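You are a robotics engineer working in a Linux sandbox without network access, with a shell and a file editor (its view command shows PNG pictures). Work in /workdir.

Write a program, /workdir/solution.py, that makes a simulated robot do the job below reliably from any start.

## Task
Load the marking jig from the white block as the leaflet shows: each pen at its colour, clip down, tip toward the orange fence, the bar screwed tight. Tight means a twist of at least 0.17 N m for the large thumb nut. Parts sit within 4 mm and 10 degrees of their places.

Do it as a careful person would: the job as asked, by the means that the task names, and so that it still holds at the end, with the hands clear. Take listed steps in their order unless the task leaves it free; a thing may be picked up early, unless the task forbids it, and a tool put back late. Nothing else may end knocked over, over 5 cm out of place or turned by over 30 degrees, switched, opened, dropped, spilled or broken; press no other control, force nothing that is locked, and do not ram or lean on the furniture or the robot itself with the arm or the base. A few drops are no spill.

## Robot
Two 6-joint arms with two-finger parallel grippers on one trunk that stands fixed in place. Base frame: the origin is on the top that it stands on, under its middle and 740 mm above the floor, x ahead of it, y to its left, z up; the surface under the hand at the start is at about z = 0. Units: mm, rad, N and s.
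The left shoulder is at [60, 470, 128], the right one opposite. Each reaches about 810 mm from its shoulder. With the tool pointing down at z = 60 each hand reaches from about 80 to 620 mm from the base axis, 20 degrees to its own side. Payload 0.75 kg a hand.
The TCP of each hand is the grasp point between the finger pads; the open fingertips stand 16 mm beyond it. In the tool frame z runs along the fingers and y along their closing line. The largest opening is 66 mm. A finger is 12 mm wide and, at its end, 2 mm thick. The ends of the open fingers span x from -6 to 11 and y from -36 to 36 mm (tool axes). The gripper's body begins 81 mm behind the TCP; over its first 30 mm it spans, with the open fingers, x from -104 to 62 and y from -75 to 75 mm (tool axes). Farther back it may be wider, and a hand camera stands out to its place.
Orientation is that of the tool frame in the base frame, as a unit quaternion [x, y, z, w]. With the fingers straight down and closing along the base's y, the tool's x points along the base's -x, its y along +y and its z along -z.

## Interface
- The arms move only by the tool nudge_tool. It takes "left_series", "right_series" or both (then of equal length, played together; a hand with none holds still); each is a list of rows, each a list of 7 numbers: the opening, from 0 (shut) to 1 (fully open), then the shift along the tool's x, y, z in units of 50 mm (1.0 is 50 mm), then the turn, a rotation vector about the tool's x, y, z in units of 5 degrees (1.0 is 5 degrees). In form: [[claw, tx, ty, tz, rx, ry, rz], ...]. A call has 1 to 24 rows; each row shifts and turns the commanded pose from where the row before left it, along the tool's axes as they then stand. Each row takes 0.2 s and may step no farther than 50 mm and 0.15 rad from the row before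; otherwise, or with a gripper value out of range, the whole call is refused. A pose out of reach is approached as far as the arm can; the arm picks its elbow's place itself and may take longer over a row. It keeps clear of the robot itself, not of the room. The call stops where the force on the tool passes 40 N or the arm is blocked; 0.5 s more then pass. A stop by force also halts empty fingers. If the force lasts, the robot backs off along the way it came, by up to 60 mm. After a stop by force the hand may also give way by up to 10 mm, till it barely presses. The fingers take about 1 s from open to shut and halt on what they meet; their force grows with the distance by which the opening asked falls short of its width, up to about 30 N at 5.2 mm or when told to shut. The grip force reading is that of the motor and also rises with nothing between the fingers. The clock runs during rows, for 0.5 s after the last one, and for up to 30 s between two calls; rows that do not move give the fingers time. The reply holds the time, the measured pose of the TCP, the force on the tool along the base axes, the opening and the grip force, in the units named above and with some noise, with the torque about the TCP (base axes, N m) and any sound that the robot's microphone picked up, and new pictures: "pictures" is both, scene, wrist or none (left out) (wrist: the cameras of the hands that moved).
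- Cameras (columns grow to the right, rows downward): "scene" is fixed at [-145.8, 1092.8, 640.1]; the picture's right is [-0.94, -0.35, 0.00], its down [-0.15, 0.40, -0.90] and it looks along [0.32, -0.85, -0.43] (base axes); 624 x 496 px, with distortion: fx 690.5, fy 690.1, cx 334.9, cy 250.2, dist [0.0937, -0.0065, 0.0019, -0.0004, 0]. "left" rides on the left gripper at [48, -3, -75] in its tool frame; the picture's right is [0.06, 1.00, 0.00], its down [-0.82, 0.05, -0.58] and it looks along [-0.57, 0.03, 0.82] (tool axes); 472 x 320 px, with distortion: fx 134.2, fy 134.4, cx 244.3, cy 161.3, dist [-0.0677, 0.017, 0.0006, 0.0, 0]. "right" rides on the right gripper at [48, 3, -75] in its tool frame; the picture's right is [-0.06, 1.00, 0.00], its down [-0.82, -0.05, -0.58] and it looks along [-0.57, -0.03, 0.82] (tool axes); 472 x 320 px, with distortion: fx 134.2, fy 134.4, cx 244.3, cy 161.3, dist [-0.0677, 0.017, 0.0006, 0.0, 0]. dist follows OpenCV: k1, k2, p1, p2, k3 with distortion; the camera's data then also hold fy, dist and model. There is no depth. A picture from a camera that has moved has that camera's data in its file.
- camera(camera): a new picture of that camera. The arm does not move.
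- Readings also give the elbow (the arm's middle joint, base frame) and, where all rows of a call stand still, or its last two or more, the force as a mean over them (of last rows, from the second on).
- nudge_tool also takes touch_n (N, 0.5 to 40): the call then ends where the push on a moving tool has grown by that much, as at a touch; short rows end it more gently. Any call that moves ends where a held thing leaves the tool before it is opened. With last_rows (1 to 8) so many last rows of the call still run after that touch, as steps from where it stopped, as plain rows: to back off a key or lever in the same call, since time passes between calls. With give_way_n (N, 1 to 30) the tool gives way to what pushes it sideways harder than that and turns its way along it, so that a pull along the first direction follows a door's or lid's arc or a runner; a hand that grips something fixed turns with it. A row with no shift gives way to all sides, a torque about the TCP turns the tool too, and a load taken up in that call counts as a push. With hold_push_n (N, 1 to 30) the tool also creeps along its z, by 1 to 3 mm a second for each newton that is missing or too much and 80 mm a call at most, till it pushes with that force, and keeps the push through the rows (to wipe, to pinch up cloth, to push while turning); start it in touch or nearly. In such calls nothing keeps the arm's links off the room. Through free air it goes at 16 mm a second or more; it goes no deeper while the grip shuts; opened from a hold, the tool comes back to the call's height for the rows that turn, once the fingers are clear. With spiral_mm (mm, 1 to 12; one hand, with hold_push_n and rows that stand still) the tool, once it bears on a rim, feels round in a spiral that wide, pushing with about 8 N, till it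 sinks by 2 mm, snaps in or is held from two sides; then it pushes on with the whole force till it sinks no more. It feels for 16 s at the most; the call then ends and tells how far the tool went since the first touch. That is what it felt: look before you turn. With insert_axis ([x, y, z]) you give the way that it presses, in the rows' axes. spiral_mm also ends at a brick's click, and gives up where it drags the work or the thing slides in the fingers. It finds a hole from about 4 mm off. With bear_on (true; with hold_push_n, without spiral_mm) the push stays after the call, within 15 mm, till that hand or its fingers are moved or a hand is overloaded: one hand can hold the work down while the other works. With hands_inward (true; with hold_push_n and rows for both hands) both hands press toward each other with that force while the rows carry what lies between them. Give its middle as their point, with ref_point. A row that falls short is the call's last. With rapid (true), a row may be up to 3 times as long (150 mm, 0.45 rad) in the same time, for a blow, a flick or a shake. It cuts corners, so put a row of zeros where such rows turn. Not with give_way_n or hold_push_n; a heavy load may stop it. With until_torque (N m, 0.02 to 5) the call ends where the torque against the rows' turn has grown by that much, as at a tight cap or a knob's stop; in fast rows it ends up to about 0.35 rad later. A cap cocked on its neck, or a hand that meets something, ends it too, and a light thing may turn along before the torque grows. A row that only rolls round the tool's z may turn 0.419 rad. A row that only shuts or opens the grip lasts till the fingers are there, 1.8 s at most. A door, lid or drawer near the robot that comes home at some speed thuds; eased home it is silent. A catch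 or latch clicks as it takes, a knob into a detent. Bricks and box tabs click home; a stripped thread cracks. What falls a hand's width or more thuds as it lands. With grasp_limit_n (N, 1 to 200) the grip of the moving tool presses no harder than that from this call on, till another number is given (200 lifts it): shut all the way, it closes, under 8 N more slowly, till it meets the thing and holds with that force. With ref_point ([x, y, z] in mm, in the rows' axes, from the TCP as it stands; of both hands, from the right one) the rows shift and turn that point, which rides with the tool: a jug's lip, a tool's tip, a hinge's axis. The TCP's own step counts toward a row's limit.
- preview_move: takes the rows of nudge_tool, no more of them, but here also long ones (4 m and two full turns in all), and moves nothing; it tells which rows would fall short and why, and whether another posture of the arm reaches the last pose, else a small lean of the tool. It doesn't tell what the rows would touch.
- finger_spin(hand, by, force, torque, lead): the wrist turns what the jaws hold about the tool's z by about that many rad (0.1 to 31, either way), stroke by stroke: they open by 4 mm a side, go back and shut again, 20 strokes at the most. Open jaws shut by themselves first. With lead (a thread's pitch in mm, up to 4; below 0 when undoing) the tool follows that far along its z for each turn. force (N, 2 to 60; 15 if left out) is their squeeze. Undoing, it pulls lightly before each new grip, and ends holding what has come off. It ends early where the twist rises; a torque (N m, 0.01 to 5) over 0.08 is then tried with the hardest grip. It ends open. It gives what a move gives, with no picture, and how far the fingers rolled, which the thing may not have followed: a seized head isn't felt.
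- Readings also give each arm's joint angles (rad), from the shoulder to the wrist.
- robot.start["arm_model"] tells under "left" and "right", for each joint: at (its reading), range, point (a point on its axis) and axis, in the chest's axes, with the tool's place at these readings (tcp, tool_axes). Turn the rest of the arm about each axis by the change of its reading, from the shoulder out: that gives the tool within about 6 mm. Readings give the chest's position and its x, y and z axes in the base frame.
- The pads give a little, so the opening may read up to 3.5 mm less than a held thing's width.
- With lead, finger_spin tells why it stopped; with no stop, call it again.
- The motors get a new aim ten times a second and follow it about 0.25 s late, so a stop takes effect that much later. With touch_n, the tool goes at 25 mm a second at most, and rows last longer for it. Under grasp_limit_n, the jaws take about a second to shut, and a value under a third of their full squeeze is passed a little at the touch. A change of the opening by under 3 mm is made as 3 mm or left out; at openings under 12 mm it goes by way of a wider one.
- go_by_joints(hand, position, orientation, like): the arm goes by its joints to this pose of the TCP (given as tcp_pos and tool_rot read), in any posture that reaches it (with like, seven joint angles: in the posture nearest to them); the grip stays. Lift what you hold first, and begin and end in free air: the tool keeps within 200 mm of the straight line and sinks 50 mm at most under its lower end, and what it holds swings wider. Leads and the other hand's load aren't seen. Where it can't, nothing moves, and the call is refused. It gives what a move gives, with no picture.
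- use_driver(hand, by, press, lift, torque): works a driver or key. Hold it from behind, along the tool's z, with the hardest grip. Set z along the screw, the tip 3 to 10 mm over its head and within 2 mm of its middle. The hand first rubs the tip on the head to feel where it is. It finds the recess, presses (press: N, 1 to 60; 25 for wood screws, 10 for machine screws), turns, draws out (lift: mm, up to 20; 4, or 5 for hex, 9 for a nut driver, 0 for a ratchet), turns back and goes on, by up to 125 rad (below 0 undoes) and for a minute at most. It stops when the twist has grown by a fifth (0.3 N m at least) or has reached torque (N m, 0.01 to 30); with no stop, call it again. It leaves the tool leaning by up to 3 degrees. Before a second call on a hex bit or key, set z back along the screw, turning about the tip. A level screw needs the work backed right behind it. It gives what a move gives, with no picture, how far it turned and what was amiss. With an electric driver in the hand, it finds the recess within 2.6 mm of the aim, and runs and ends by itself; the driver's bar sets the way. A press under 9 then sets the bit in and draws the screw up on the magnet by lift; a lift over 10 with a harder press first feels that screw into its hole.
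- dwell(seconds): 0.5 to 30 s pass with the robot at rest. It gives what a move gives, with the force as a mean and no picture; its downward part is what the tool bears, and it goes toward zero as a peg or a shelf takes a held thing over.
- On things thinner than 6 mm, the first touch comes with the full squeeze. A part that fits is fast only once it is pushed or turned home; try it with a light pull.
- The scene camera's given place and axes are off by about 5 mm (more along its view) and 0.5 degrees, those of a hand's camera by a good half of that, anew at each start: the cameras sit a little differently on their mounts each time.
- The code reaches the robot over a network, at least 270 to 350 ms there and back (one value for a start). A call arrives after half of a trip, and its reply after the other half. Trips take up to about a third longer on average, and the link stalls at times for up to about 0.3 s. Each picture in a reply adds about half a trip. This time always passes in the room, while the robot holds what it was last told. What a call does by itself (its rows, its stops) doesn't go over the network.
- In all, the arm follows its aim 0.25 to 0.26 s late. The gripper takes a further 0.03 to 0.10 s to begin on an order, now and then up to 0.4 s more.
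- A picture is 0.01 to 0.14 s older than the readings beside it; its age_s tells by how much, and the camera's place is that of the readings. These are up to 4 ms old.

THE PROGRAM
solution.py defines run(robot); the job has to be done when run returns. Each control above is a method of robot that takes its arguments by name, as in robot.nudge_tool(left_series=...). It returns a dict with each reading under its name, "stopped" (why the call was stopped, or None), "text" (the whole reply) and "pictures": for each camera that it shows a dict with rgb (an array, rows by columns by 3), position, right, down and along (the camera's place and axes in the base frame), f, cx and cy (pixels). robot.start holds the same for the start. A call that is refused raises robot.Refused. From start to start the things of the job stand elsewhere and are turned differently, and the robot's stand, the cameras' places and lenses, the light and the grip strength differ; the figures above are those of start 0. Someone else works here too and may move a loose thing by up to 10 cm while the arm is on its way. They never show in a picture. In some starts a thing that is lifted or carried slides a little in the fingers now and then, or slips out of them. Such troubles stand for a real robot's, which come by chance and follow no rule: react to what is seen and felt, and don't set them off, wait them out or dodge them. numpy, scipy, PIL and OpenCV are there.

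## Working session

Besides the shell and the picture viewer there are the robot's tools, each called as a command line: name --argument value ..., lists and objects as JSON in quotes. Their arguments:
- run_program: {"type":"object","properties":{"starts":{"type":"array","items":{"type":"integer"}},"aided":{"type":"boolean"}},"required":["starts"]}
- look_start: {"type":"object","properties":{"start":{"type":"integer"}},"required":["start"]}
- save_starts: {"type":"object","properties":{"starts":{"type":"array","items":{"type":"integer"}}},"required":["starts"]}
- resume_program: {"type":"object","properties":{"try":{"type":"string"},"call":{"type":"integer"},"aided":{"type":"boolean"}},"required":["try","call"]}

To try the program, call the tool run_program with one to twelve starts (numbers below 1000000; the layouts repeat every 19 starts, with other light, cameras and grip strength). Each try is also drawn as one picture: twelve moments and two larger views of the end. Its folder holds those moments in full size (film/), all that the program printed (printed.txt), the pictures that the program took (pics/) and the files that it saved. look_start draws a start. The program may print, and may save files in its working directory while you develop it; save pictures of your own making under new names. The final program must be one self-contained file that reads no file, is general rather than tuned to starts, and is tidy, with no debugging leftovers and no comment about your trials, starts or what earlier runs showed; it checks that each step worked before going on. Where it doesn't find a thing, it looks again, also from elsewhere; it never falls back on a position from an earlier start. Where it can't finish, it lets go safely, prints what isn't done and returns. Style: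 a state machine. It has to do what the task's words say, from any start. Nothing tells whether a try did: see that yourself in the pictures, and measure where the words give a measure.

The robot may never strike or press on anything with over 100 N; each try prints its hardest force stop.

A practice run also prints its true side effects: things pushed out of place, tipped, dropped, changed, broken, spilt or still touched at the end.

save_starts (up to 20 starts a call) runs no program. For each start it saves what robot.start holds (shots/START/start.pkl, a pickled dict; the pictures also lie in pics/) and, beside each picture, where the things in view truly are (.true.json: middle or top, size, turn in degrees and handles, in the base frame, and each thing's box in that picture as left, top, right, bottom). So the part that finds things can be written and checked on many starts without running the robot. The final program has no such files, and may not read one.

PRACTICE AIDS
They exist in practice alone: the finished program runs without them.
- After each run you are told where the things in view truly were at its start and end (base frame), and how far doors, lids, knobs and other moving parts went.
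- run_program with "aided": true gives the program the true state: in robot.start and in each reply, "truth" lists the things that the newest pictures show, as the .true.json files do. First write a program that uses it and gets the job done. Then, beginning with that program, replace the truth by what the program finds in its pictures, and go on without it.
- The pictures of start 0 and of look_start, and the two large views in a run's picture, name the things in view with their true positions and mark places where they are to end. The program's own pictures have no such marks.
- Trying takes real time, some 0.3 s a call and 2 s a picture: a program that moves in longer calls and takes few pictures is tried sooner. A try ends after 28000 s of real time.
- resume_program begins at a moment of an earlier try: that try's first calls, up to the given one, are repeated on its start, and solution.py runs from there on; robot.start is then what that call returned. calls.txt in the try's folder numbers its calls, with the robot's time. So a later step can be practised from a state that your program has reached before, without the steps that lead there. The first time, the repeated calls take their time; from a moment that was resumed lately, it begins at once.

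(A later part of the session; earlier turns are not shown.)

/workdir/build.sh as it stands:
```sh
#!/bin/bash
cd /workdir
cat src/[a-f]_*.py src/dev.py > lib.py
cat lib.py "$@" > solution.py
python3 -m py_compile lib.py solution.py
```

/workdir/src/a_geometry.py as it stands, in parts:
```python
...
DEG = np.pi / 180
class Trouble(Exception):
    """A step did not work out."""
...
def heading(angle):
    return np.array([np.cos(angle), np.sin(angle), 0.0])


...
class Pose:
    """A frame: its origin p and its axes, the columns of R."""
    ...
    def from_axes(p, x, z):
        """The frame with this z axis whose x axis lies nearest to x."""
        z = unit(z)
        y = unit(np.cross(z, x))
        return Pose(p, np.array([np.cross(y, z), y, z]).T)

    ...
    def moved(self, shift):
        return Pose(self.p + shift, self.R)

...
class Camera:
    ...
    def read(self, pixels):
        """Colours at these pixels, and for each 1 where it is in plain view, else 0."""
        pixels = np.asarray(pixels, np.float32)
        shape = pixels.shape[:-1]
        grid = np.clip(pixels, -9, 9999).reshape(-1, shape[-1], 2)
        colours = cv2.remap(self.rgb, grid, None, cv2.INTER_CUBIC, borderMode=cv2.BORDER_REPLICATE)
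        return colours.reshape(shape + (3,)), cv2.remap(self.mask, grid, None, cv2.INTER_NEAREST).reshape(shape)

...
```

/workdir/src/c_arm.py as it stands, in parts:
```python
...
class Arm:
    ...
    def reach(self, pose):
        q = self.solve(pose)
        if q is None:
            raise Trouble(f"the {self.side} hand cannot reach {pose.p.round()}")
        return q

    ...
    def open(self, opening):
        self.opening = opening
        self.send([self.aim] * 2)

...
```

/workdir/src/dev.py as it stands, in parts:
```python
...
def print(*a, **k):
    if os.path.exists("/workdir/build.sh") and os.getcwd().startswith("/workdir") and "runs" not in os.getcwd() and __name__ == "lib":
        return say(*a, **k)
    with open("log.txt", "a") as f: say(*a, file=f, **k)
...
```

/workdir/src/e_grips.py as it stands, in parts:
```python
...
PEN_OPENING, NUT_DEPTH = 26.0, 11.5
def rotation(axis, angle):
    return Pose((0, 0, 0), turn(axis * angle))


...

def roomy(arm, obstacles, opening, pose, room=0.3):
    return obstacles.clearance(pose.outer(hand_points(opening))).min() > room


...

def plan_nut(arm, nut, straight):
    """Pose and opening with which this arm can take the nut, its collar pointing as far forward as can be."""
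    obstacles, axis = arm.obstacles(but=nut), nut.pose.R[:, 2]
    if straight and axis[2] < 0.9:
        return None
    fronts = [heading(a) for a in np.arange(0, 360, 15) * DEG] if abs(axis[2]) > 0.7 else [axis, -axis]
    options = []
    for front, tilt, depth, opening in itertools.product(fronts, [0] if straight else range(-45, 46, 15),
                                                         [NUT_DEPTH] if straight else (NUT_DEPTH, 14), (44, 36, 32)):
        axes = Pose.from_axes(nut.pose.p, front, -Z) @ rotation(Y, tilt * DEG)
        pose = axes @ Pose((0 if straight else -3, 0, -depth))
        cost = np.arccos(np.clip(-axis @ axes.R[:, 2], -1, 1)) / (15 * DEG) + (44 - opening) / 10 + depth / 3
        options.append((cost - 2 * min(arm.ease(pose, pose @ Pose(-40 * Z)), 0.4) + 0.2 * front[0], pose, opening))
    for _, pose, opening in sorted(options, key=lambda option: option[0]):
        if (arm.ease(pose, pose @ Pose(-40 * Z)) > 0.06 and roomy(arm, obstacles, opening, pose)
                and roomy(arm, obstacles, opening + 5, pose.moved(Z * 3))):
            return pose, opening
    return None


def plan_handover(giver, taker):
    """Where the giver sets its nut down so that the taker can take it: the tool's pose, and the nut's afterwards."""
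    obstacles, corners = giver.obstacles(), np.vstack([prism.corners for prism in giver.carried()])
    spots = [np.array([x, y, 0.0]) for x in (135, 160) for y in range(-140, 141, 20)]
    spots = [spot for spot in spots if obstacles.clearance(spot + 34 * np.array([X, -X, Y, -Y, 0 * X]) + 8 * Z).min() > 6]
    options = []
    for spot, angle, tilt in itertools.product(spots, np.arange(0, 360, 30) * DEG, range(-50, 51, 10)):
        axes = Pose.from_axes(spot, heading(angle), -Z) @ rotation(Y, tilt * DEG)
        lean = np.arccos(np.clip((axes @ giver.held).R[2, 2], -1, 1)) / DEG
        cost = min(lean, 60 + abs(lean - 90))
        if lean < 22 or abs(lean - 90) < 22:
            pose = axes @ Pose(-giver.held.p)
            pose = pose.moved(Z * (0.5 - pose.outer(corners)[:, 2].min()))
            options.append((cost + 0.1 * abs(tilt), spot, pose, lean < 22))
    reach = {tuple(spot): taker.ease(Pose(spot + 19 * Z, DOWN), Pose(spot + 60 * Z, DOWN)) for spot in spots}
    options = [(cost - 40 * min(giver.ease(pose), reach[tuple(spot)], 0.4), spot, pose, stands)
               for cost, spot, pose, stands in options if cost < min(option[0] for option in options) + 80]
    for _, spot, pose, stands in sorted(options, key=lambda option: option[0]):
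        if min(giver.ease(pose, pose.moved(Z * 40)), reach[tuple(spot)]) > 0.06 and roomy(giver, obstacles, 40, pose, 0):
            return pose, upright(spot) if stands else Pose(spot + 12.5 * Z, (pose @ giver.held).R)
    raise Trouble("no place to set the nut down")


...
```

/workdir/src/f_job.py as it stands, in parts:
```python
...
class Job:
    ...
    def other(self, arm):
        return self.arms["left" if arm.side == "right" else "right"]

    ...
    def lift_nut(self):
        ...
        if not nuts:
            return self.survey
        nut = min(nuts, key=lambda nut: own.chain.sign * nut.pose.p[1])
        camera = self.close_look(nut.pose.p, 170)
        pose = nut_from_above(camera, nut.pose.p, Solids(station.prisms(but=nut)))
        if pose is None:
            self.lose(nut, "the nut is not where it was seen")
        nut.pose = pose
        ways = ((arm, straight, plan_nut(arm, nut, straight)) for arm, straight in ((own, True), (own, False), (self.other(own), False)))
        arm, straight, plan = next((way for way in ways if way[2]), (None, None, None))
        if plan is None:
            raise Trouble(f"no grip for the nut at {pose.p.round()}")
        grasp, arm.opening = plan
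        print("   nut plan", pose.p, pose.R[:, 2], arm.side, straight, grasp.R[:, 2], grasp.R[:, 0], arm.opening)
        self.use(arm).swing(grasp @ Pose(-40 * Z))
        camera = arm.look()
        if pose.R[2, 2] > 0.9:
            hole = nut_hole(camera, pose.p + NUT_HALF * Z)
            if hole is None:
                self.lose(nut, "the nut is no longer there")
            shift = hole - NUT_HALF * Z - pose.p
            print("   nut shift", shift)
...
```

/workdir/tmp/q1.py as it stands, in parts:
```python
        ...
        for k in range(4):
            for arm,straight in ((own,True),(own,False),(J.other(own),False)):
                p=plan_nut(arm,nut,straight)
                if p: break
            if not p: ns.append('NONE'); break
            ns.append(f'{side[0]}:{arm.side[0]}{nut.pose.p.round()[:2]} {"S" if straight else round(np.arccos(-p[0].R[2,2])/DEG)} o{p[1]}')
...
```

```bash
cd /workdir; python3 - <<'E'
s=open('src/e_grips.py').read()
a=s.index('def plan_nut'); b=s.index('def plan_handover')
s=s[:a]+'''def plan_nut(own, other, nut):
    """The arm, pose and opening that take the nut, and whether that grip is straight enough to screw it on."""
    axis, options = nut.pose.R[:, 2], []
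    fronts = [heading(a) for a in np.arange(0, 360, 15) * DEG] if abs(axis[2]) > 0.7 else [axis, -axis]
    styles = [(own, True, 0, NUT_DEPTH)] if axis[2] > 0.9 else []
    styles += itertools.product((own, other), [False], range(-45, 46, 15), (NUT_DEPTH, 14))
    for (arm, straight, tilt, depth), front in itertools.product(styles, fronts):
        axes = Pose.from_axes(nut.pose.p, front, -Z) @ rotation(Y, tilt * DEG)
        pose = axes @ Pose((0 if straight else -3, 0, -depth))
        ease = arm.ease(pose, pose @ Pose(-40 * Z))
        cost = np.arccos(np.clip(-axis @ axes.R[:, 2], -1, 1)) / (15 * DEG) + depth / 3 + 0.2 * front[0] - 10 * straight
        if ease > 0.06:
            options += [(cost - 2 * min(ease, 0.4) - opening / 10, arm, pose, opening, straight) for opening in (44, 36, 32)]
    obstacles = {arm: arm.obstacles(but=nut) for arm in (own, other)}
    for _, arm, pose, opening, straight in sorted(options, key=lambda option: option[0]):
        if roomy(arm, obstacles[arm], opening, pose) and roomy(arm, obstacles[arm], opening + 5, pose.moved(Z * 3)):
            return arm, pose, opening, straight
    raise Trouble(f"no grip for the nut at {nut.pose.p.round()}")


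'''+s[b:]
s=s.replace("def roomy(arm, obstacles","def roomy(obstacles").replace("roomy(arm, ","roomy(").replace("roomy(giver, ","roomy(")
s=s.replace('''    options = [(cost - 40 * min(giver.ease(pose), reach[tuple(spot)], 0.4), spot, pose, stands)
               for cost, spot, pose, stands in options if cost < min(option[0] for option in options) + 80]
''','''    options = [(cost - 40 * min(giver.ease(pose), reach[tuple(spot)], 0.4), spot, pose, stands)
               for cost, spot, pose, stands in options]
''')
open('src/e_grips.py','w').write(s)
s=open('src/f_job.py').read()
s=s.replace("roomy(arm, ","roomy(")
a=s.index('        ways = ((arm, straight'); b=s.index('        print("   nut plan"')
s=s[:a]+'''        arm, grasp, opening, straight = plan_nut(own, self.other(own), nut)
        arm.opening = opening
'''+s[b:]
open('src/f_job.py','w').write(s)
s=open('tmp/q1.py').read()
s=s.replace('''            for arm,straight in ((own,True),(own,False),(J.other(own),False)):
                p=plan_nut(arm,nut,straight)
                if p: break
''','''            arm,*p,straight=plan_nut(own,J.other(own),nut)
''')
open('tmp/q1.py','w').write(s)
E
./build.sh; python3 tmp/q1.py 3 6 12 13 17
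```

```text
3  ('right', 0, 30, 0, 36) r:r[ 310. -217.] S o44 l:r[ 111. -116.] 0 o44 put0 l:l[135. -60.] S o44 7.0
6  ('right', 0, 30, 0, 36) r:r[ 152. -278.] S o44 l:r[ 241. -184.] 0 o44 put0 l:l[135. -60.] S o44 7.0
12  ('right', 0, 30, 0, 36) r:r[ 65. -86.] 0 o44 put0 r:r[ 135. -140.] S o44 l:l[154.  39.] S o44 7.0
13  ('right', 0, 30, 0, 36) r:r[ 449. -262.] S o44 l:r[  91. -237.] 0 o44 put0 l:l[135. -60.] S o44 7.1
17  ('right', 0, 30, 0, 36) r:r[ 421. -193.] S o44 l:r[ 335. -181.] 30 o44 put40 l:l[135. -60.] S o44 7.6
```

run_program --starts '[40,41]' --aided true

```text
start 40: the program ran to its end; ended at 1213 s after 521 calls; force stops 0; side effects: none; picture: runs/015_start40/film.png
truly, at the start (base frame, mm): thick pen middle [301.0, 331.0, 76.0], turned 8.0 degrees; thick pen middle [259.0, 380.0, 76.0], turned -14.0 degrees; thick pen middle [385.0, 330.0, 76.0], turned 20.0 degrees; thick pen middle [385.0, 379.0, 76.0], turned 0.0 degrees; thick pen middle [259.0, 331.0, 76.0], turned -6.0 degrees; thick pen middle [301.0, 379.0, 76.0], turned 12.0 degrees; thick pen middle [427.0, 332.0, 76.0], turned -18.0 degrees; thick pen middle [343.0, 331.0, 76.0], turned 5.0 degrees; thick pen middle [427.0, 378.0, 76.0], turned 16.0 degrees; thick pen middle [343.0, 379.0, 76.0], turned -9.0 degrees; clamp bar middle [460.0, 100.0, 22.0], turned -90.0 degrees; large thumb nut middle [94.0, -58.0, 8.0], turned -146.0 degrees; large thumb nut middle [194.0, 86.0, 8.0], turned -110.0 degrees; pen grip middle [405.0, -345.0, 33.0], turned -70.0 degrees; pen grip middle [355.0, -345.0, 33.0], turned -90.0 degrees; pen grip middle [305.0, -345.0, 33.0], turned -60.0 degrees
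truly, at the end (base frame, mm): thick pen middle [313.0, 217.0, 27.0], turned 90.0 degrees; thick pen middle [312.0, 165.0, 27.0], turned 90.0 degrees; thick pen middle [313.0, 191.0, 27.0], turned -90.0 degrees; thick pen middle [313.0, 113.0, 27.0], turned 90.0 degrees; thick pen middle [314.0, 139.0, 27.0], turned 90.0 degrees; thick pen middle [314.0, 61.0, 27.0], turned 90.0 degrees; thick pen middle [314.0, 87.0, 27.0], turned -90.0 degrees; thick pen middle [314.0, 35.0, 27.0], turned 90.0 degrees; thick pen middle [314.0, -17.0, 27.0], turned 90.0 degrees; thick pen middle [313.0, 9.0, 27.0], turned 90.0 degrees; clamp bar middle [347.0, 99.0, 41.0], turned -90.0 degrees; large thumb nut middle [94.0, -58.0, 8.0], turned -146.0 degrees; large thumb nut middle [194.0, 86.0, 8.0], turned -110.0 degrees; ink refill middle [254.0, -286.0, 52.0], turned -90.0 degrees; ink refill middle [304.0, -286.0, 52.0], turned -90.0 degrees; ink refill middle [354.0, -286.0, 52.0], turned -90.0 degrees
lay_bar: the bar does not lie in the fingers as it should
lay_bar: the bar does not lie in the fingers as it should
lay_bar: the bar does not lie in the fingers as it should
lay_bar: the bar does not lie in the fingers as it should
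lift_bar: stopped in row 11 (left hand): the held thing left the tool; the commanded pose is now the measured one
the bar has slipped out of the left hand
lay_bar: the bar does not lie in the fingers as it should
Not done: the bar, the right nut, the left nut

start 41: the program ran to its end; ended at 319 s after 136 calls; force stops 0; side effects: none; picture: runs/015_start41/film.png
truly, at the start (base frame, mm): thick pen middle [301.0, 231.0, 76.0], turned 8.0 degrees; thick pen middle [259.0, 280.0, 76.0], turned -14.0 degrees; thick pen middle [385.0, 230.0, 76.0], turned 20.0 degrees; thick pen middle [385.0, 279.0, 76.0], turned 0.0 degrees; thick pen middle [259.0, 231.0, 76.0], turned -6.0 degrees; thick pen middle [301.0, 279.0, 76.0], turned 12.0 degrees; thick pen middle [427.0, 232.0, 76.0], turned -18.0 degrees; thick pen middle [343.0, 231.0, 76.0], turned 5.0 degrees; thick pen middle [427.0, 278.0, 76.0], turned 16.0 degrees; thick pen middle [343.0, 279.0, 76.0], turned -9.0 degrees; clamp bar middle [460.0, 0.0, 22.0], turned -90.0 degrees; large thumb nut middle [310.0, -217.0, 16.0], turned -152.0 degrees; large thumb nut middle [111.0, -116.0, 8.0], turned 168.0 degrees; pen grip middle [405.0, -445.0, 33.0], turned -70.0 degrees; ink refill middle [404.0, -386.0, 52.0], turned -90.0 degrees; pen grip middle [355.0, -445.0, 33.0], turned -90.0 degrees
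truly, at the end (base frame, mm): thick pen middle [313.0, 117.0, 27.0], turned -90.0 degrees; thick pen middle [312.0, 65.0, 27.0], turned 90.0 degrees; thick pen middle [312.0, 91.0, 27.0], turned 90.0 degrees; thick pen middle [386.0, 276.0, 76.0], turned 94.0 degrees; thick pen middle [259.0, 231.0, 76.0], turned -6.0 degrees; thick pen middle [301.0, 279.0, 76.0], turned 12.0 degrees; thick pen middle [427.0, 232.0, 76.0], turned -18.0 degrees; thick pen middle [343.0, 231.0, 76.0], turned 5.0 degrees; thick pen middle [427.0, 278.0, 76.0], turned 16.0 degrees; thick pen middle [343.0, 279.0, 76.0], turned -9.0 degrees; clamp bar middle [460.0, 0.0, 22.0], turned -90.0 degrees; large thumb nut middle [310.0, -217.0, 16.0], turned -152.0 degrees; large thumb nut middle [111.0, -116.0, 8.0], turned 168.0 degrees; ink refill middle [254.0, -386.0, 52.0], turned -90.0 degrees; ink refill middle [304.0, -386.0, 52.0], turned -90.0 degrees; ink refill middle [354.0, -386.0, 52.0], turned -90.0 degrees
turn_pen: there is no pen in hole 8
search_pens: a pen is missing
search_pens: a pen is missing
search_pens: a pen is missing
search_pens: a pen is missing
search_pens: a pen is missing
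search_pens: a pen is missing
Not done: slot 4, slot 5, slot 6, slot 7, slot 8, slot 9, slot 10, the bar, the right nut, the left nut
```

```bash
cd /workdir; ls; ls runs | tail -8; wc -l src/*.py; cat build.sh; cat src/f_job.py
```

```text
__pycache__
build.sh
geo.py
kin.py
lib.py
model.py
old
pics
runs
shots
solution.py
src
start0
tmp
vis.py
014_start32
014_start33
014_start34
014_start35
014_start36
014_start37
015_start40
015_start41
   366 src/a_geometry.py
   174 src/b_station.py
   434 src/c_arm.py
   236 src/d_sight.py
    67 src/dev.py
   131 src/e_grips.py
   584 src/f_job.py
    47 src/x0.py
    65 src/x1.py
    59 src/x2.py
    43 src/x3.py
    43 src/x4.py
    12 src/x5.py
     7 src/x6.py
    38 src/x7.py
  2306 total
#!/bin/bash
cd /workdir
cat src/[a-f]_*.py src/dev.py > lib.py
cat lib.py "$@" > solution.py
python3 -m py_compile lib.py solution.py


# ----------------------------------------------------------------------------- the job

FIRST_VIEWS = {"left": (340, 150, 310), "right": (330, -260, 300)}
PARKING = {"left": Pose((260, 330, 300), DOWN), "right": Pose((250, -350, 300), DOWN)}
TABLE_VIEWS = [("right", 400, -170), ("right", 130, -180), ("left", 130, 100), ("left", 400, 60)]
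PEN_WIDTH, BAR_WIDTH, NUT_WIDTH = 10.5, 19.5, 23.3      # as the opening reads in a full grip
NUT_STARTED_Z, NUT_HOME_Z = 62.0, 54.7
TIGHT_TWIST = 0.27
PATIENCE = 10                                           # setbacks in a row before the job is given up


class Job:
    """The state machine: each state is a method that does one step and returns the next state."""

    def __init__(self, robot):
        self.robot, self.station = robot, Station()
        self.arms = {side: Arm(robot, side, self.station) for side in ("right", "left")}
        self.left = self.arms["left"]
        self.arm, self.thing = None, None       # who works on what
        self.plan = None                        # what the states of one step hand on to each other
        self.surveys = 0
        self.pens_checked = False
        self.tight = set()
        self.setbacks, self.best = 0, 0

    def run(self):
        state = self.wake_up
        while state:
            trace_state(self, state)
            try:
                state = state()
            except Trouble as trouble:
                print(f"{state.__name__}: {trouble}")
                self.setbacks += 1
                state = self.recover if self.setbacks < PATIENCE else self.give_up

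    # ---- helpers

    def other(self, arm):
        return self.arms["left" if arm.side == "right" else "right"]

    def park(self, arm):
        if np.linalg.norm(arm.pose().p - PARKING[arm.side].p) > 30:
            arm.swing(PARKING[arm.side])

    def use(self, arm):
        """Gives the station to this arm."""
        self.park(self.other(arm))
        self.arm = arm
        return arm

    def lose(self, thing, reason):
        self.station.things.remove(thing)
        raise Trouble(reason)

    def open_slots(self):
        slots = [slot for slot in range(len(SLOT_Y)) if not self.station.at("slot", slot)]
        return sorted(slots, key=lambda slot: (COLOURS.index(self.station.strip[slot]), -slot))

    def close_look(self, place, distance):
        """A picture of this place from the nearer arm that can take it."""
        for side in ("left", "right") if place[1] > -20 else ("right", "left"):
            camera = self.use(self.arms[side]).overlook(place, distance)
            if camera:
                return camera
        raise Trouble(f"no view of {place.round()}")

    # ---- states: what comes next

    def decide(self):
        station = self.station
        progress = len(self.tight) + sum(bool(thing.seat) and thing.seat[0] != "hole" for thing in station.things)
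        if progress > self.best:
            self.setbacks, self.best = 0, progress
        if not all(arm.oriented for arm in self.arms.values()):
            return self.find_station
        if not station.strip:
            return self.read_strip
        if any(pen.colour is None for pen in station.all("pen")):
            return self.read_block
        if not self.surveys:
            return self.survey
        if self.open_slots():
            return self.choose_pen
        if not self.pens_checked:
            return self.check_pens
        if not station.at("studs", 0):
            return self.lift_bar if station.all("bar") else self.survey
        for side in self.arms:
            if side not in self.tight:
                self.plan = side
                return self.screw_nut if station.at("stud", side) else self.lift_nut
        return self.finish

    def recover(self):
        """Gets the hands free after a setback."""
        for arm in self.arms.values():
            if arm.load and arm.width < 5:
                print(f"the {arm.load.kind} has slipped out of the {arm.side} hand")
                arm.load = None
            if arm.load:
                self.arm, self.thing = arm, arm.load
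                return dict(pen=self.return_pen, bar=self.put_bar_aside, nut=self.hand_nut_over)[arm.load.kind]
            if arm.oriented:
                arm.open(min(arm.width + 12, FULL_OPENING) if arm.opening == 0 else arm.opening)
                self.park(arm)
        return self.decide

    def finish(self):
        for arm in self.arms.values():
            self.park(arm)
        print("The jig is loaded.")

    def give_up(self):
        """Lets go where things stay put, clears the hands and tells what is left."""
        for arm in self.arms.values():
            with contextlib.suppress(Trouble):
                if arm.load:
                    self.set_down(arm)
            with contextlib.suppress(Trouble):
                arm.open(min(arm.width + 12, FULL_OPENING))
                self.park(arm)
        left = [f"slot {slot + 1}" for slot in range(len(SLOT_Y)) if not self.station.at("slot", slot)]
        left += [] if self.station.at("studs", 0) else ["the bar"]
        left += [f"the {side} nut" for side in self.arms if side not in self.tight]
        print("Not done:", ", ".join(left) or "clearing the hands")

    def set_down(self, arm):
        """Lowers the load, as it is held, onto whatever lies below it."""
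        corners = arm.pose().outer(np.vstack([lattice(prism.corners, 8) for prism in arm.carried()]))
        drop = (corners[:, 2] - Solids(self.station.prisms()).heights(corners)).min()
        arm.slide(arm.pose().moved(-Z * drop), pace=6)
        arm.leave(arm.width + 10, arm.pose() @ arm.held)
        arm.slide(arm.pose().moved(Z * 40))

    # ---- states: getting to know the station

    def wake_up(self):
        for arm in self.arms.values():
            arm.fit_mount(Camera(self.robot.start["pictures"][arm.side]))
            arm.wake()
        self.station.things = [Thing("pen", standing(hole, 0), seat=("hole", hole)) for hole in range(len(HOLES))]
        return self.decide

    def find_station(self):
        shift = 20 * self.setbacks * heading(2.4 * self.setbacks)
        lost = [arm for arm in self.arms.values() if not arm.oriented]
        for arm in lost:
            arm.travel([arm.reach(Pose(FIRST_VIEWS[arm.side] + shift, DOWN))])
        for arm in lost:
            arm.look()
        if not all(arm.oriented for arm in lost):
            raise Trouble("the jig is not in view")
        return self.decide

    def read_strip(self):
        """Reads the strip's colours until two views agree."""
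        arm, readings = self.use(self.left), []
        for place in ((270, 40, 200), (280, 10, 210), (260, 60, 220), (290, 30, 240)):
            arm.swing(Pose(place, DOWN))
            camera, solids = arm.look(), Solids(self.station.prisms())
            colours = [strip_colour(camera, solids, slot) for slot in range(len(SLOT_Y))]
            if arm.located and None not in colours and colours in readings:
                self.station.strip = colours
                return self.decide
            readings.append(colours)
        raise Trouble("the colour strip is not clear")

    def read_block(self):
        """Reads the pens' colours from the side, from further places until they match the strip."""
        arm, pens = self.use(self.left), [pen for pen in self.station.all("pen") if pen.colour is None]
        votes = {pen: [] for pen in pens}
        for x in (345, 324, 366, 303):
            arm.swing(Pose.from_axes((x, 255, 95), Z, (0, -1, -0.9)) @ Pose(-arm.mount.p - 160 * Z))
            camera, solids = arm.look(), Solids(self.station.prisms())
            for pen in pens:
                votes[pen] += filter(None, [barrel_colour(camera, solids, pen.seat[1])])
            colours = {pen: Counter(seen).most_common(1)[0][0] for pen, seen in votes.items() if seen}
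            if Counter(colours.values()) == Counter(self.station.strip):
                break
        for pen in pens:
            pen.colour = colours.get(pen, "grey")
        print("   colours", self.station.strip, votes.values())
        return self.decide

    def survey(self):
        """Looks over the table for the easel and for all things whose place is not known."""
        station, easels, known = self.station, [], len(self.station.things)
        shift = 40 * min(self.setbacks, 1) * heading(2.4 * self.setbacks)
        for side, x, y in TABLE_VIEWS:
            self.arms[side].opening = FULL_OPENING
            camera = self.use(self.arms[side]).overlook(shift + (x, y, 0), 340)
            if camera is None:
                continue
            if not station.all("bar") and (bar := rough_bar(camera, 20)):
                station.things.append(Thing("bar", locate_bar(camera, bar, station.prisms()) or bar))
            for place in rough_nuts(camera):
                if all(np.linalg.norm((nut.pose.p - place)[:2]) > 28 for nut in station.all("nut")):
                    station.things.append(Thing("nut", upright(place * (1, 1, 0))))
            if x > 300 and station.all("bar"):
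                easels += filter(None, [locate_easel(camera, station.all("bar")[0].prisms()[:1])])
        if easels:
            station.easel = min(easels, key=lambda pose: pose.p[0]).moved(-8 * X)
        self.surveys += 1
        print("   survey", [(t.kind, t.pose.p.round()) for t in station.things if not t.seat], station.easel.p)
        if len(station.things) == known and self.surveys > 1:
            raise Trouble("nothing new was found on the table")
        return self.decide

    # ---- states: the pens

    def choose_pen(self):
        slot, pens = self.open_slots()[0], self.station.all("pen")
        strays = [pen for pen in pens if not pen.seat]
        stock = [pen for pen in pens if pen.seat and pen.seat[0] == "hole" and pen.colour == self.station.strip[slot]]
        if strays:
            self.thing = strays[0]
            return self.lift_stray
        if len(pens) < len(SLOT_Y) or not stock:
            return self.search_pens
        self.thing = max(stock, key=lambda pen: pen.seat[1])
        self.plan = (slot, *plan_pen(self.use(self.left), self.thing, slot))
        return self.turn_pen

    def turn_pen(self):
        """Turns the pen in its hole until its clip points away from where the hand will come from."""
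        arm, pen, (_, _, goal) = self.left, self.thing, self.plan
        axis, front, expected = HOLES[pen.seat[1]], np.pi, None

        def above(angle, z, offset):
            return Pose.from_axes(axis + Z * z, heading(angle), -Z) @ Pose(-offset * (1, 1, 0))

        arm.opening = 24
        for attempt in range(6):
            view = above(front, 171, arm.mount.p)
            arm.swing(view)
            camera = arm.look()
            if np.linalg.norm((camera.pose.p - axis)[:2]) > 4:
                arm.slide(view)
                camera = arm.look()
            seen = pen_top(camera, pen.seat[1])
            if seen is None:
                self.lose(pen, f"there is no pen in hole {pen.seat[1]}")
            clip, clear = seen
            if not clear and expected is not None:
                clip, clear = clip if abs(wrap(clip - expected)) < 15 * DEG else expected, True
            if clear and abs(wrap(goal - clip)) < 7 * DEG:
                return self.lift_pen
            step = np.clip(wrap(goal - clip), -125 * DEG, 125 * DEG) if clear or attempt % 2 == 0 else 50 * DEG
            front = max((clip, clip + np.pi), key=lambda angle: min(0.3, arm.ease(
                *[above(angle + share * step, 137, 1.5 * X) for share in np.linspace(0, 1, 12)])) - 0.01 * np.cos(angle))
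            arm.swing(above(front, 171, 1.5 * X))
            arm.slide(above(front, 137, 1.5 * X), pace=8)
            arm.settle(above(front, 137, 1.5 * X), (2, 2, 3), (3, 3, 3))
            arm.shut(PEN_WIDTH, force=12)
            front, expected = front + step, clip + step if clear else None
            arm.slide(above(front, 137, 1.5 * X))
            arm.open(24)
            arm.slide(above(front, 171, 1.5 * X))
        raise Trouble("the pen's clip does not come round")

    def lift_pen(self):
        arm, pen, (_, grip, clip) = self.left, self.thing, self.plan
        stand = standing(pen.seat[1], clip)
        grasp = stand @ grip.inverse()
        arm.opening = PEN_OPENING
        arm.swing(grasp @ Pose(-35 * Z))
        colour = barrel_colour(arm.look(), Solids(self.station.prisms()), pen.seat[1])
        if colour not in (None, pen.colour):
            pen.colour = colour
            raise Trouble(f"the pen in hole {pen.seat[1]} is {colour}")
        arm.slide(grasp, pace=8)
        arm.settle(grasp, (1.2, 1.2, 2))
        arm.shut(PEN_WIDTH)
        arm.look()
        arm.take(pen, grip.moved((arm.pose().inner(stand.p) - grip.p) * (1, 0, 1)))
        arm.slide(arm.pose().moved(Z * 55), pace=10)
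        return self.lay_pen

    def check_hold(self, arm):
        """Looks at the held pen; tells whether it has slid, and then takes note of how it lies."""
        camera, expected = arm.look(), arm.pose() @ arm.held
        pose, match = locate_pen(camera, arm.pose() @ arm.held, arm.load.colour, 0.4, 3, 1.2)
        held = arm.pose().inverse() @ pose
        step = held.minus(arm.held) * (1, 0, 1, 0, 1, 0)
        print("   hold", step[:3], step[4] / DEG, round(match.good, 2))
        if match.good < 0.5:
            raise Trouble("the pen does not lie in the fingers as it should")
        slid = abs(step[:3] @ arm.held.R[:, 2]) > 1.5 or abs(step[4]) > 3.5 * DEG
        if slid:
            arm.held = arm.held.nudged(step)
        return slid

    def lay_pen(self):
        arm, slot = self.left, self.plan[0]

        def place(rise):
            return lying(slot).moved(Z * rise) @ arm.held.inverse()

        arm.swing(place(32))
        self.check_hold(arm)
        for _ in range(3):
            arm.slide(place(14), pace=5)
            arm.settle(place(14), (0.8, 1.3, 3))
            if not self.check_hold(arm):
                break
        if not roomy(arm.obstacles(), 18, place(0), -2.5):
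            raise Trouble("the pen has slid too far to be laid down")
        arm.settle(place(14), (0.9, 1.5, 3))
        arm.slide(place(0), pace=4)
        arm.leave(18, lying(slot), ("slot", slot))
        arm.slide(place(40))
        self.check_seat(self.thing)
        return self.decide

    def seated(self, camera, pen):
        pose, match = locate_pen(camera, lying(pen.seat[1]), pen.colour, 1.5, 3, 1)
        miss = np.abs(pose.minus(lying(pen.seat[1])))
        print("   seat", pen.seat, pose.minus(lying(pen.seat[1])) / [1, 1, 1, DEG, DEG, DEG], round(match.good, 2))
        pen.pose = pose if match.good > 0.55 else None
        return pen.pose and (miss < (3.4, 1.6, 2.6, 1, 2.2 * DEG, 1.4 * DEG)).all()

    def check_seat(self, pen):
        """Makes sure from right above that the pen lies deep in its slot."""
        arm, slot = self.left, pen.seat[1]
        for rise in (0, 15, -8):
            arm.slide(arm.pose().moved(Z * rise)) if rise else None
            found = self.seated(arm.look(), pen)
            pose, pen.pose = pen.pose, lying(slot)
            if found:
                return
        if pose is None:
            self.lose(pen, f"the pen is not in slot {slot + 1}")
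        pen.pose, pen.seat = pose, None
        raise Trouble(f"the pen does not lie right in slot {slot + 1}")

    def check_pens(self):
        self.pens_checked = True
        return self.decide

    def search_pens(self):
        raise Trouble("a pen is missing")

    def lift_stray(self):
        arm, pen = self.use(self.left), self.thing
        grasp, grip, arm.opening = plan_stray(arm, pen)
        arm.swing(grasp.moved(Z * 40))
        pose, match = locate_pen(arm.look(), pen.pose, pen.colour, 3, 5, 2)
        if match.good < 0.5:
            self.lose(pen, f"the {pen.colour} pen is not where it was seen")
        pen.pose = pose
        grasp, grip, arm.opening = plan_stray(arm, pen)
        arm.slide(grasp.moved(Z * 20), pace=8)
        arm.settle(grasp.moved(Z * 20), (1.5, 1.5, 3))
        arm.slide(grasp, pace=5)
        arm.shut(PEN_WIDTH)
        arm.take(pen, grip)
        arm.slide(grasp.moved(Z * 40), pace=8)
        return self.return_pen

    def return_pen(self):
        """Stands the held pen in a free hole, where its clip can be seen and turned."""
        arm = self.left
        self.check_hold(arm)
        hole, way = plan_return(arm)

        def place(rise):
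            return standing(hole, way).moved(Z * rise) @ arm.held.inverse()

        arm.swing(place(52))
        self.check_hold(arm)
        arm.slide(place(47), pace=4)
        arm.settle(place(47), (1.2, 1.2, 3))
        arm.slide(place(3), pace=6)
        arm.leave(PEN_OPENING, standing(hole, way), ("hole", hole))
        arm.slide(arm.pose() @ Pose(-35 * Z))
        return self.decide

    # ---- states: the bar

    def lift_bar(self):
        station, bar = self.station, self.station.all("bar")[0]
        camera = self.close_look(bar.pose.p, 240)
        pose = locate_bar(camera, rough_bar(camera, bar.pose.p[2]) or bar.pose, station.prisms(but=bar))
        for _ in range(3):
            if pose is None:
                self.lose(bar, "the bar is not where it was seen")
            bar.pose = pose
            arm, style, opening, seat = plan_bar(self.arms.values(), bar)
            print("   bar plan", arm.side, style, opening)
            self.use(arm).opening = opening
            arm.swing((bar.pose @ bar_grip(*style)).moved(Z * 35))
            pose = locate_bar(arm.look(), bar.pose, station.prisms(but=bar), 0.5)
            if pose and np.linalg.norm(pose.minus(bar.pose) * (1, 1, 1, 50, 50, 50)) < 2.5:
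                break
        else:
            raise Trouble("the bar's place is not clear")
        grasp = pose @ bar_grip(*style)
        arm.slide(grasp, pace=6)
        arm.settle(grasp)
        arm.shut(BAR_WIDTH)
        self.thing, self.plan = bar, seat
        arm.take(bar, bar_grip(*style[:3], 0).inverse())
        arm.slide(arm.pose().moved(Z * 70), pace=8)
        return self.lay_bar

    def watch_bar(self, holder, watcher):
        """Finds how the bar lies in the fingers: the holding hand sees its middle, the other hand one end."""
        pose, cov, others = None, None, self.station.prisms()
        for arm in (holder, watcher):
            camera = arm.look()
            pose = pose or holder.pose() @ holder.held
            prior = own_spread(pose, (0.6, 0.3, 1), (1.5, 0.5, 0.5)) if cov is None else 4 * cov + own_spread(pose, (0.1, 3, 0.5), (0.5, 0.1, 0.02))
            before = pose
            pose, match = locate_thing(camera, BAR, pose, others, prior, 12)
            print("   watch", arm.side, pose.minus(before) / [1, 1, 1, DEG, DEG, DEG], match.count, round(match.good, 2), "at", pose.p)
            if match.good < 0.45:
                raise Trouble("the bar does not lie in the fingers as it should")
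            cov = match.cov
        holder.held = holder.pose().inverse() @ pose
        return pose

    def lay_bar(self):
        arm, seat = self.arm, self.plan
        watcher = self.other(arm)

        def place(rise):
            return seat.moved(Z * rise) @ arm.held.inverse()

        arm.swing(place(45))
        arm.look()
        arm.slide(place(32), pace=4)
        watcher.opening = FULL_OPENING
        watcher.swing(Pose(STUDS[watcher.side] + (45, 0, 135), DOWN))
        for attempt in range(8):
            self.watch_bar(arm, watcher)
            aside = 0.9 * min(attempt // 2, 1) * heading(2.4 * attempt)
            arm.slide(place(28).moved(aside), pace=3)
            arm.settle(place(28).moved(aside), (0.6, 0.6, 1.5), (0.6, 1.2, 0.2))
            arm.slide(place(12).moved(aside), pace=3)
            held = arm.held
            pose = self.watch_bar(arm, watcher)
            ends = pose.outer([147 * Y, -147 * Y])
            print("   ends", ends.ravel())
            if ends[:, 2].max() < STUD_TOP + BAR_HALF - 4:
                break
            arm.slide(arm.pose().moved(Z * 20), pace=5)
        else:
            raise Trouble("the bar does not go onto the studs")
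        arm.slide(place(1), pace=4)
        arm.leave(30, seat, ("studs", 0))
        arm.slide(arm.pose().moved(Z * 50))
        for looker in (arm, watcher):
            pose, match = locate_thing(looker.look(), BAR, seat, self.station.prisms(but=self.thing), spread((1, 1, 3), (1, 1, 0.5)), 10)
            print("   bar seat", pose.minus(seat) / [1, 1, 1, DEG, DEG, DEG], match.count, round(match.good, 2))
        return self.decide

    def put_bar_aside(self):
        """Lays the held bar on its rest, to take it anew."""
        arm = self.use(self.arm)
        rest = Pose((460, 0, 22.5)) @ rotation(Z, 0 if (arm.pose() @ arm.held).R[1, 1] > 0 else np.pi)
        arm.slide(arm.pose().moved(Z * 25), pace=6)
        arm.swing((rest @ arm.held.inverse()).moved(Z * 30))
        arm.slide(rest @ arm.held.inverse(), pace=5)
        arm.leave(32, rest)
        arm.slide(arm.pose().moved(Z * 40))
        return self.decide

    # ---- states: the nuts

    def lift_nut(self):
        """Takes a nut: straight, by the stud's own arm, if it can; else in any way, to hand it over."""
        station, own = self.station, self.arms[self.plan]
        nuts = [nut for nut in station.all("nut") if not nut.seat]
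        if not nuts:
            return self.survey
        nut = min(nuts, key=lambda nut: own.chain.sign * nut.pose.p[1])
        camera = self.close_look(nut.pose.p, 170)
        pose = nut_from_above(camera, nut.pose.p, Solids(station.prisms(but=nut)))
        if pose is None:
            self.lose(nut, "the nut is not where it was seen")
        nut.pose = pose
        arm, grasp, opening, straight = plan_nut(own, self.other(own), nut)
        arm.opening = opening
        print("   nut plan", pose.p, pose.R[:, 2], arm.side, straight, grasp.R[:, 2], grasp.R[:, 0], arm.opening)
        self.use(arm).swing(grasp @ Pose(-40 * Z))
        camera = arm.look()
        if pose.R[2, 2] > 0.9:
            hole = nut_hole(camera, pose.p + NUT_HALF * Z)
            if hole is None:
                self.lose(nut, "the nut is no longer there")
            shift = hole - NUT_HALF * Z - pose.p
            print("   nut shift", shift)
            grasp, nut.pose = grasp.moved(shift), pose.moved(shift)
        arm.slide(grasp, pace=6)
        arm.settle(grasp)
        arm.shut(NUT_WIDTH)
        arm.look()
        held = arm.pose().inverse() @ nut.pose
        self.thing = nut
        arm.take(nut, Pose(held.p * (1, 0, 1), (grasp.inverse() @ nut.pose).R))
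        arm.slide(arm.pose().moved(Z * 45), pace=10)
        return self.set_nut if straight else self.hand_nut_over

    def hand_nut_over(self):
        arm = self.use(self.arm)
        pose, after = plan_handover(arm, self.arms[self.plan])
        print("   handover", after.p, after.R[:, 2], pose.R[:, 2])
        arm.swing(pose.moved(Z * 30))
        arm.look()
        arm.slide(pose, pace=5)
        arm.leave(38, after)
        arm.slide(pose.moved(Z * 45))
        return self.decide

    def set_nut(self):
        """Sets the nut on its stud, where it sinks by the length of the thread's lead-in."""
        arm = self.arm
        stud = STUDS[arm.side]

        def place(rise):
            return Pose(stud + Z * (STUD_TOP + NUT_HALF + rise) - DOWN @ arm.held.p, DOWN)

        arm.swing(place(25))
        for attempt in range(6):
            camera = arm.look()
            top = arm.pose().outer(arm.held.p - NUT_HALF * Z)
            hole = nut_hole(camera, top)
            print("   hole in hand", None if hole is None else hole - top)
            if hole is None or np.linalg.norm(hole - top) > 2.5:
                raise Trouble("the nut has slid in the fingers")
            arm.held = arm.held.moved(arm.pose().R.T @ (hole - top))
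            aside = 0.8 * min(attempt, 1) * heading(2.4 * attempt)
            arm.slide(place(5).moved(aside), pace=4)
            arm.settle(place(5).moved(aside), (0.6, 0.6, 1.5))
            arm.slide(place(-5).moved(aside), pace=3)
            arm.look()
            miss = arm.pose().outer(arm.held.p) - stud - Z * NUT_STARTED_Z
            print("   nut on", miss)
            if miss[2] < 1.8 and np.linalg.norm(miss[:2]) < 2:
                arm.roll(arm.chain.sign * (2.7 * arm.chain.sign - arm.q[5]), 0.3)
                arm.leave(36, upright(stud + Z * (NUT_STARTED_Z - NUT_HALF)), ("stud", arm.side))
                return self.screw_nut
            arm.slide(place(10))
        raise Trouble("the nut does not go onto the stud")

    def screw_nut(self):
        """Runs the nut down stroke by stroke, slowly near the end, and tightens it."""
        arm = self.use(self.arms[self.plan])
        nut, sign = self.station.at("stud", arm.side), arm.chain.sign
        arm.opening = 36
        if np.linalg.norm(arm.pose().p - nut.pose.p) > 20:
            arm.swing(Pose(nut.pose.p + 50 * Z, DOWN))
            arm.look()
            arm.slide(Pose(nut.pose.p + NUT_DEPTH * Z, DOWN), pace=6)
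        snug = False
        for stroke in range(18):
            arm.roll((-1.0 if snug else -2.8) - sign * arm.q[5], 0.4)
            if stroke in (0, 4) or snug:
                arm.look()
            arm.settle(Pose.from_axes(nut.pose.p + NUT_DEPTH * Z, arm.pose().R[:, 0], -Z), (1, 1, 1.2))
            arm.shut(NUT_WIDTH)
            start = arm.q[5]
            if snug:
                free = arm.roll(1.2, 0.04, until_torque=TIGHT_TWIST)
            else:
                free = arm.roll(2.8 - sign * start, 0.4 if nut.pose.p[2] > NUT_HOME_Z + 2.6 else 0.12, until_torque=0.12)
            turns = sign * (arm.q[5] - start) / (2 * np.pi)
            nut.pose = Pose(nut.pose.p - Z * min(turns, nut.pose.p[2] - NUT_HOME_Z))
            print("   stroke", stroke, snug, free, round(turns, 3), nut.pose.p[2].round(2), arm.pose().p - STUDS[arm.side], arm.width, arm.reply[arm.side + "_torque"], arm.reply["text"].split("sound")[1:][:1])
            arm.open(36)
            if snug and not free:
                self.tight.add(arm.side)
                arm.slide(arm.pose().moved(Z * 50))
                arm.look()
                return self.decide
            snug = not free
        raise Trouble("the nut does not get tight")


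def run(robot):
    Job(robot).run()
```

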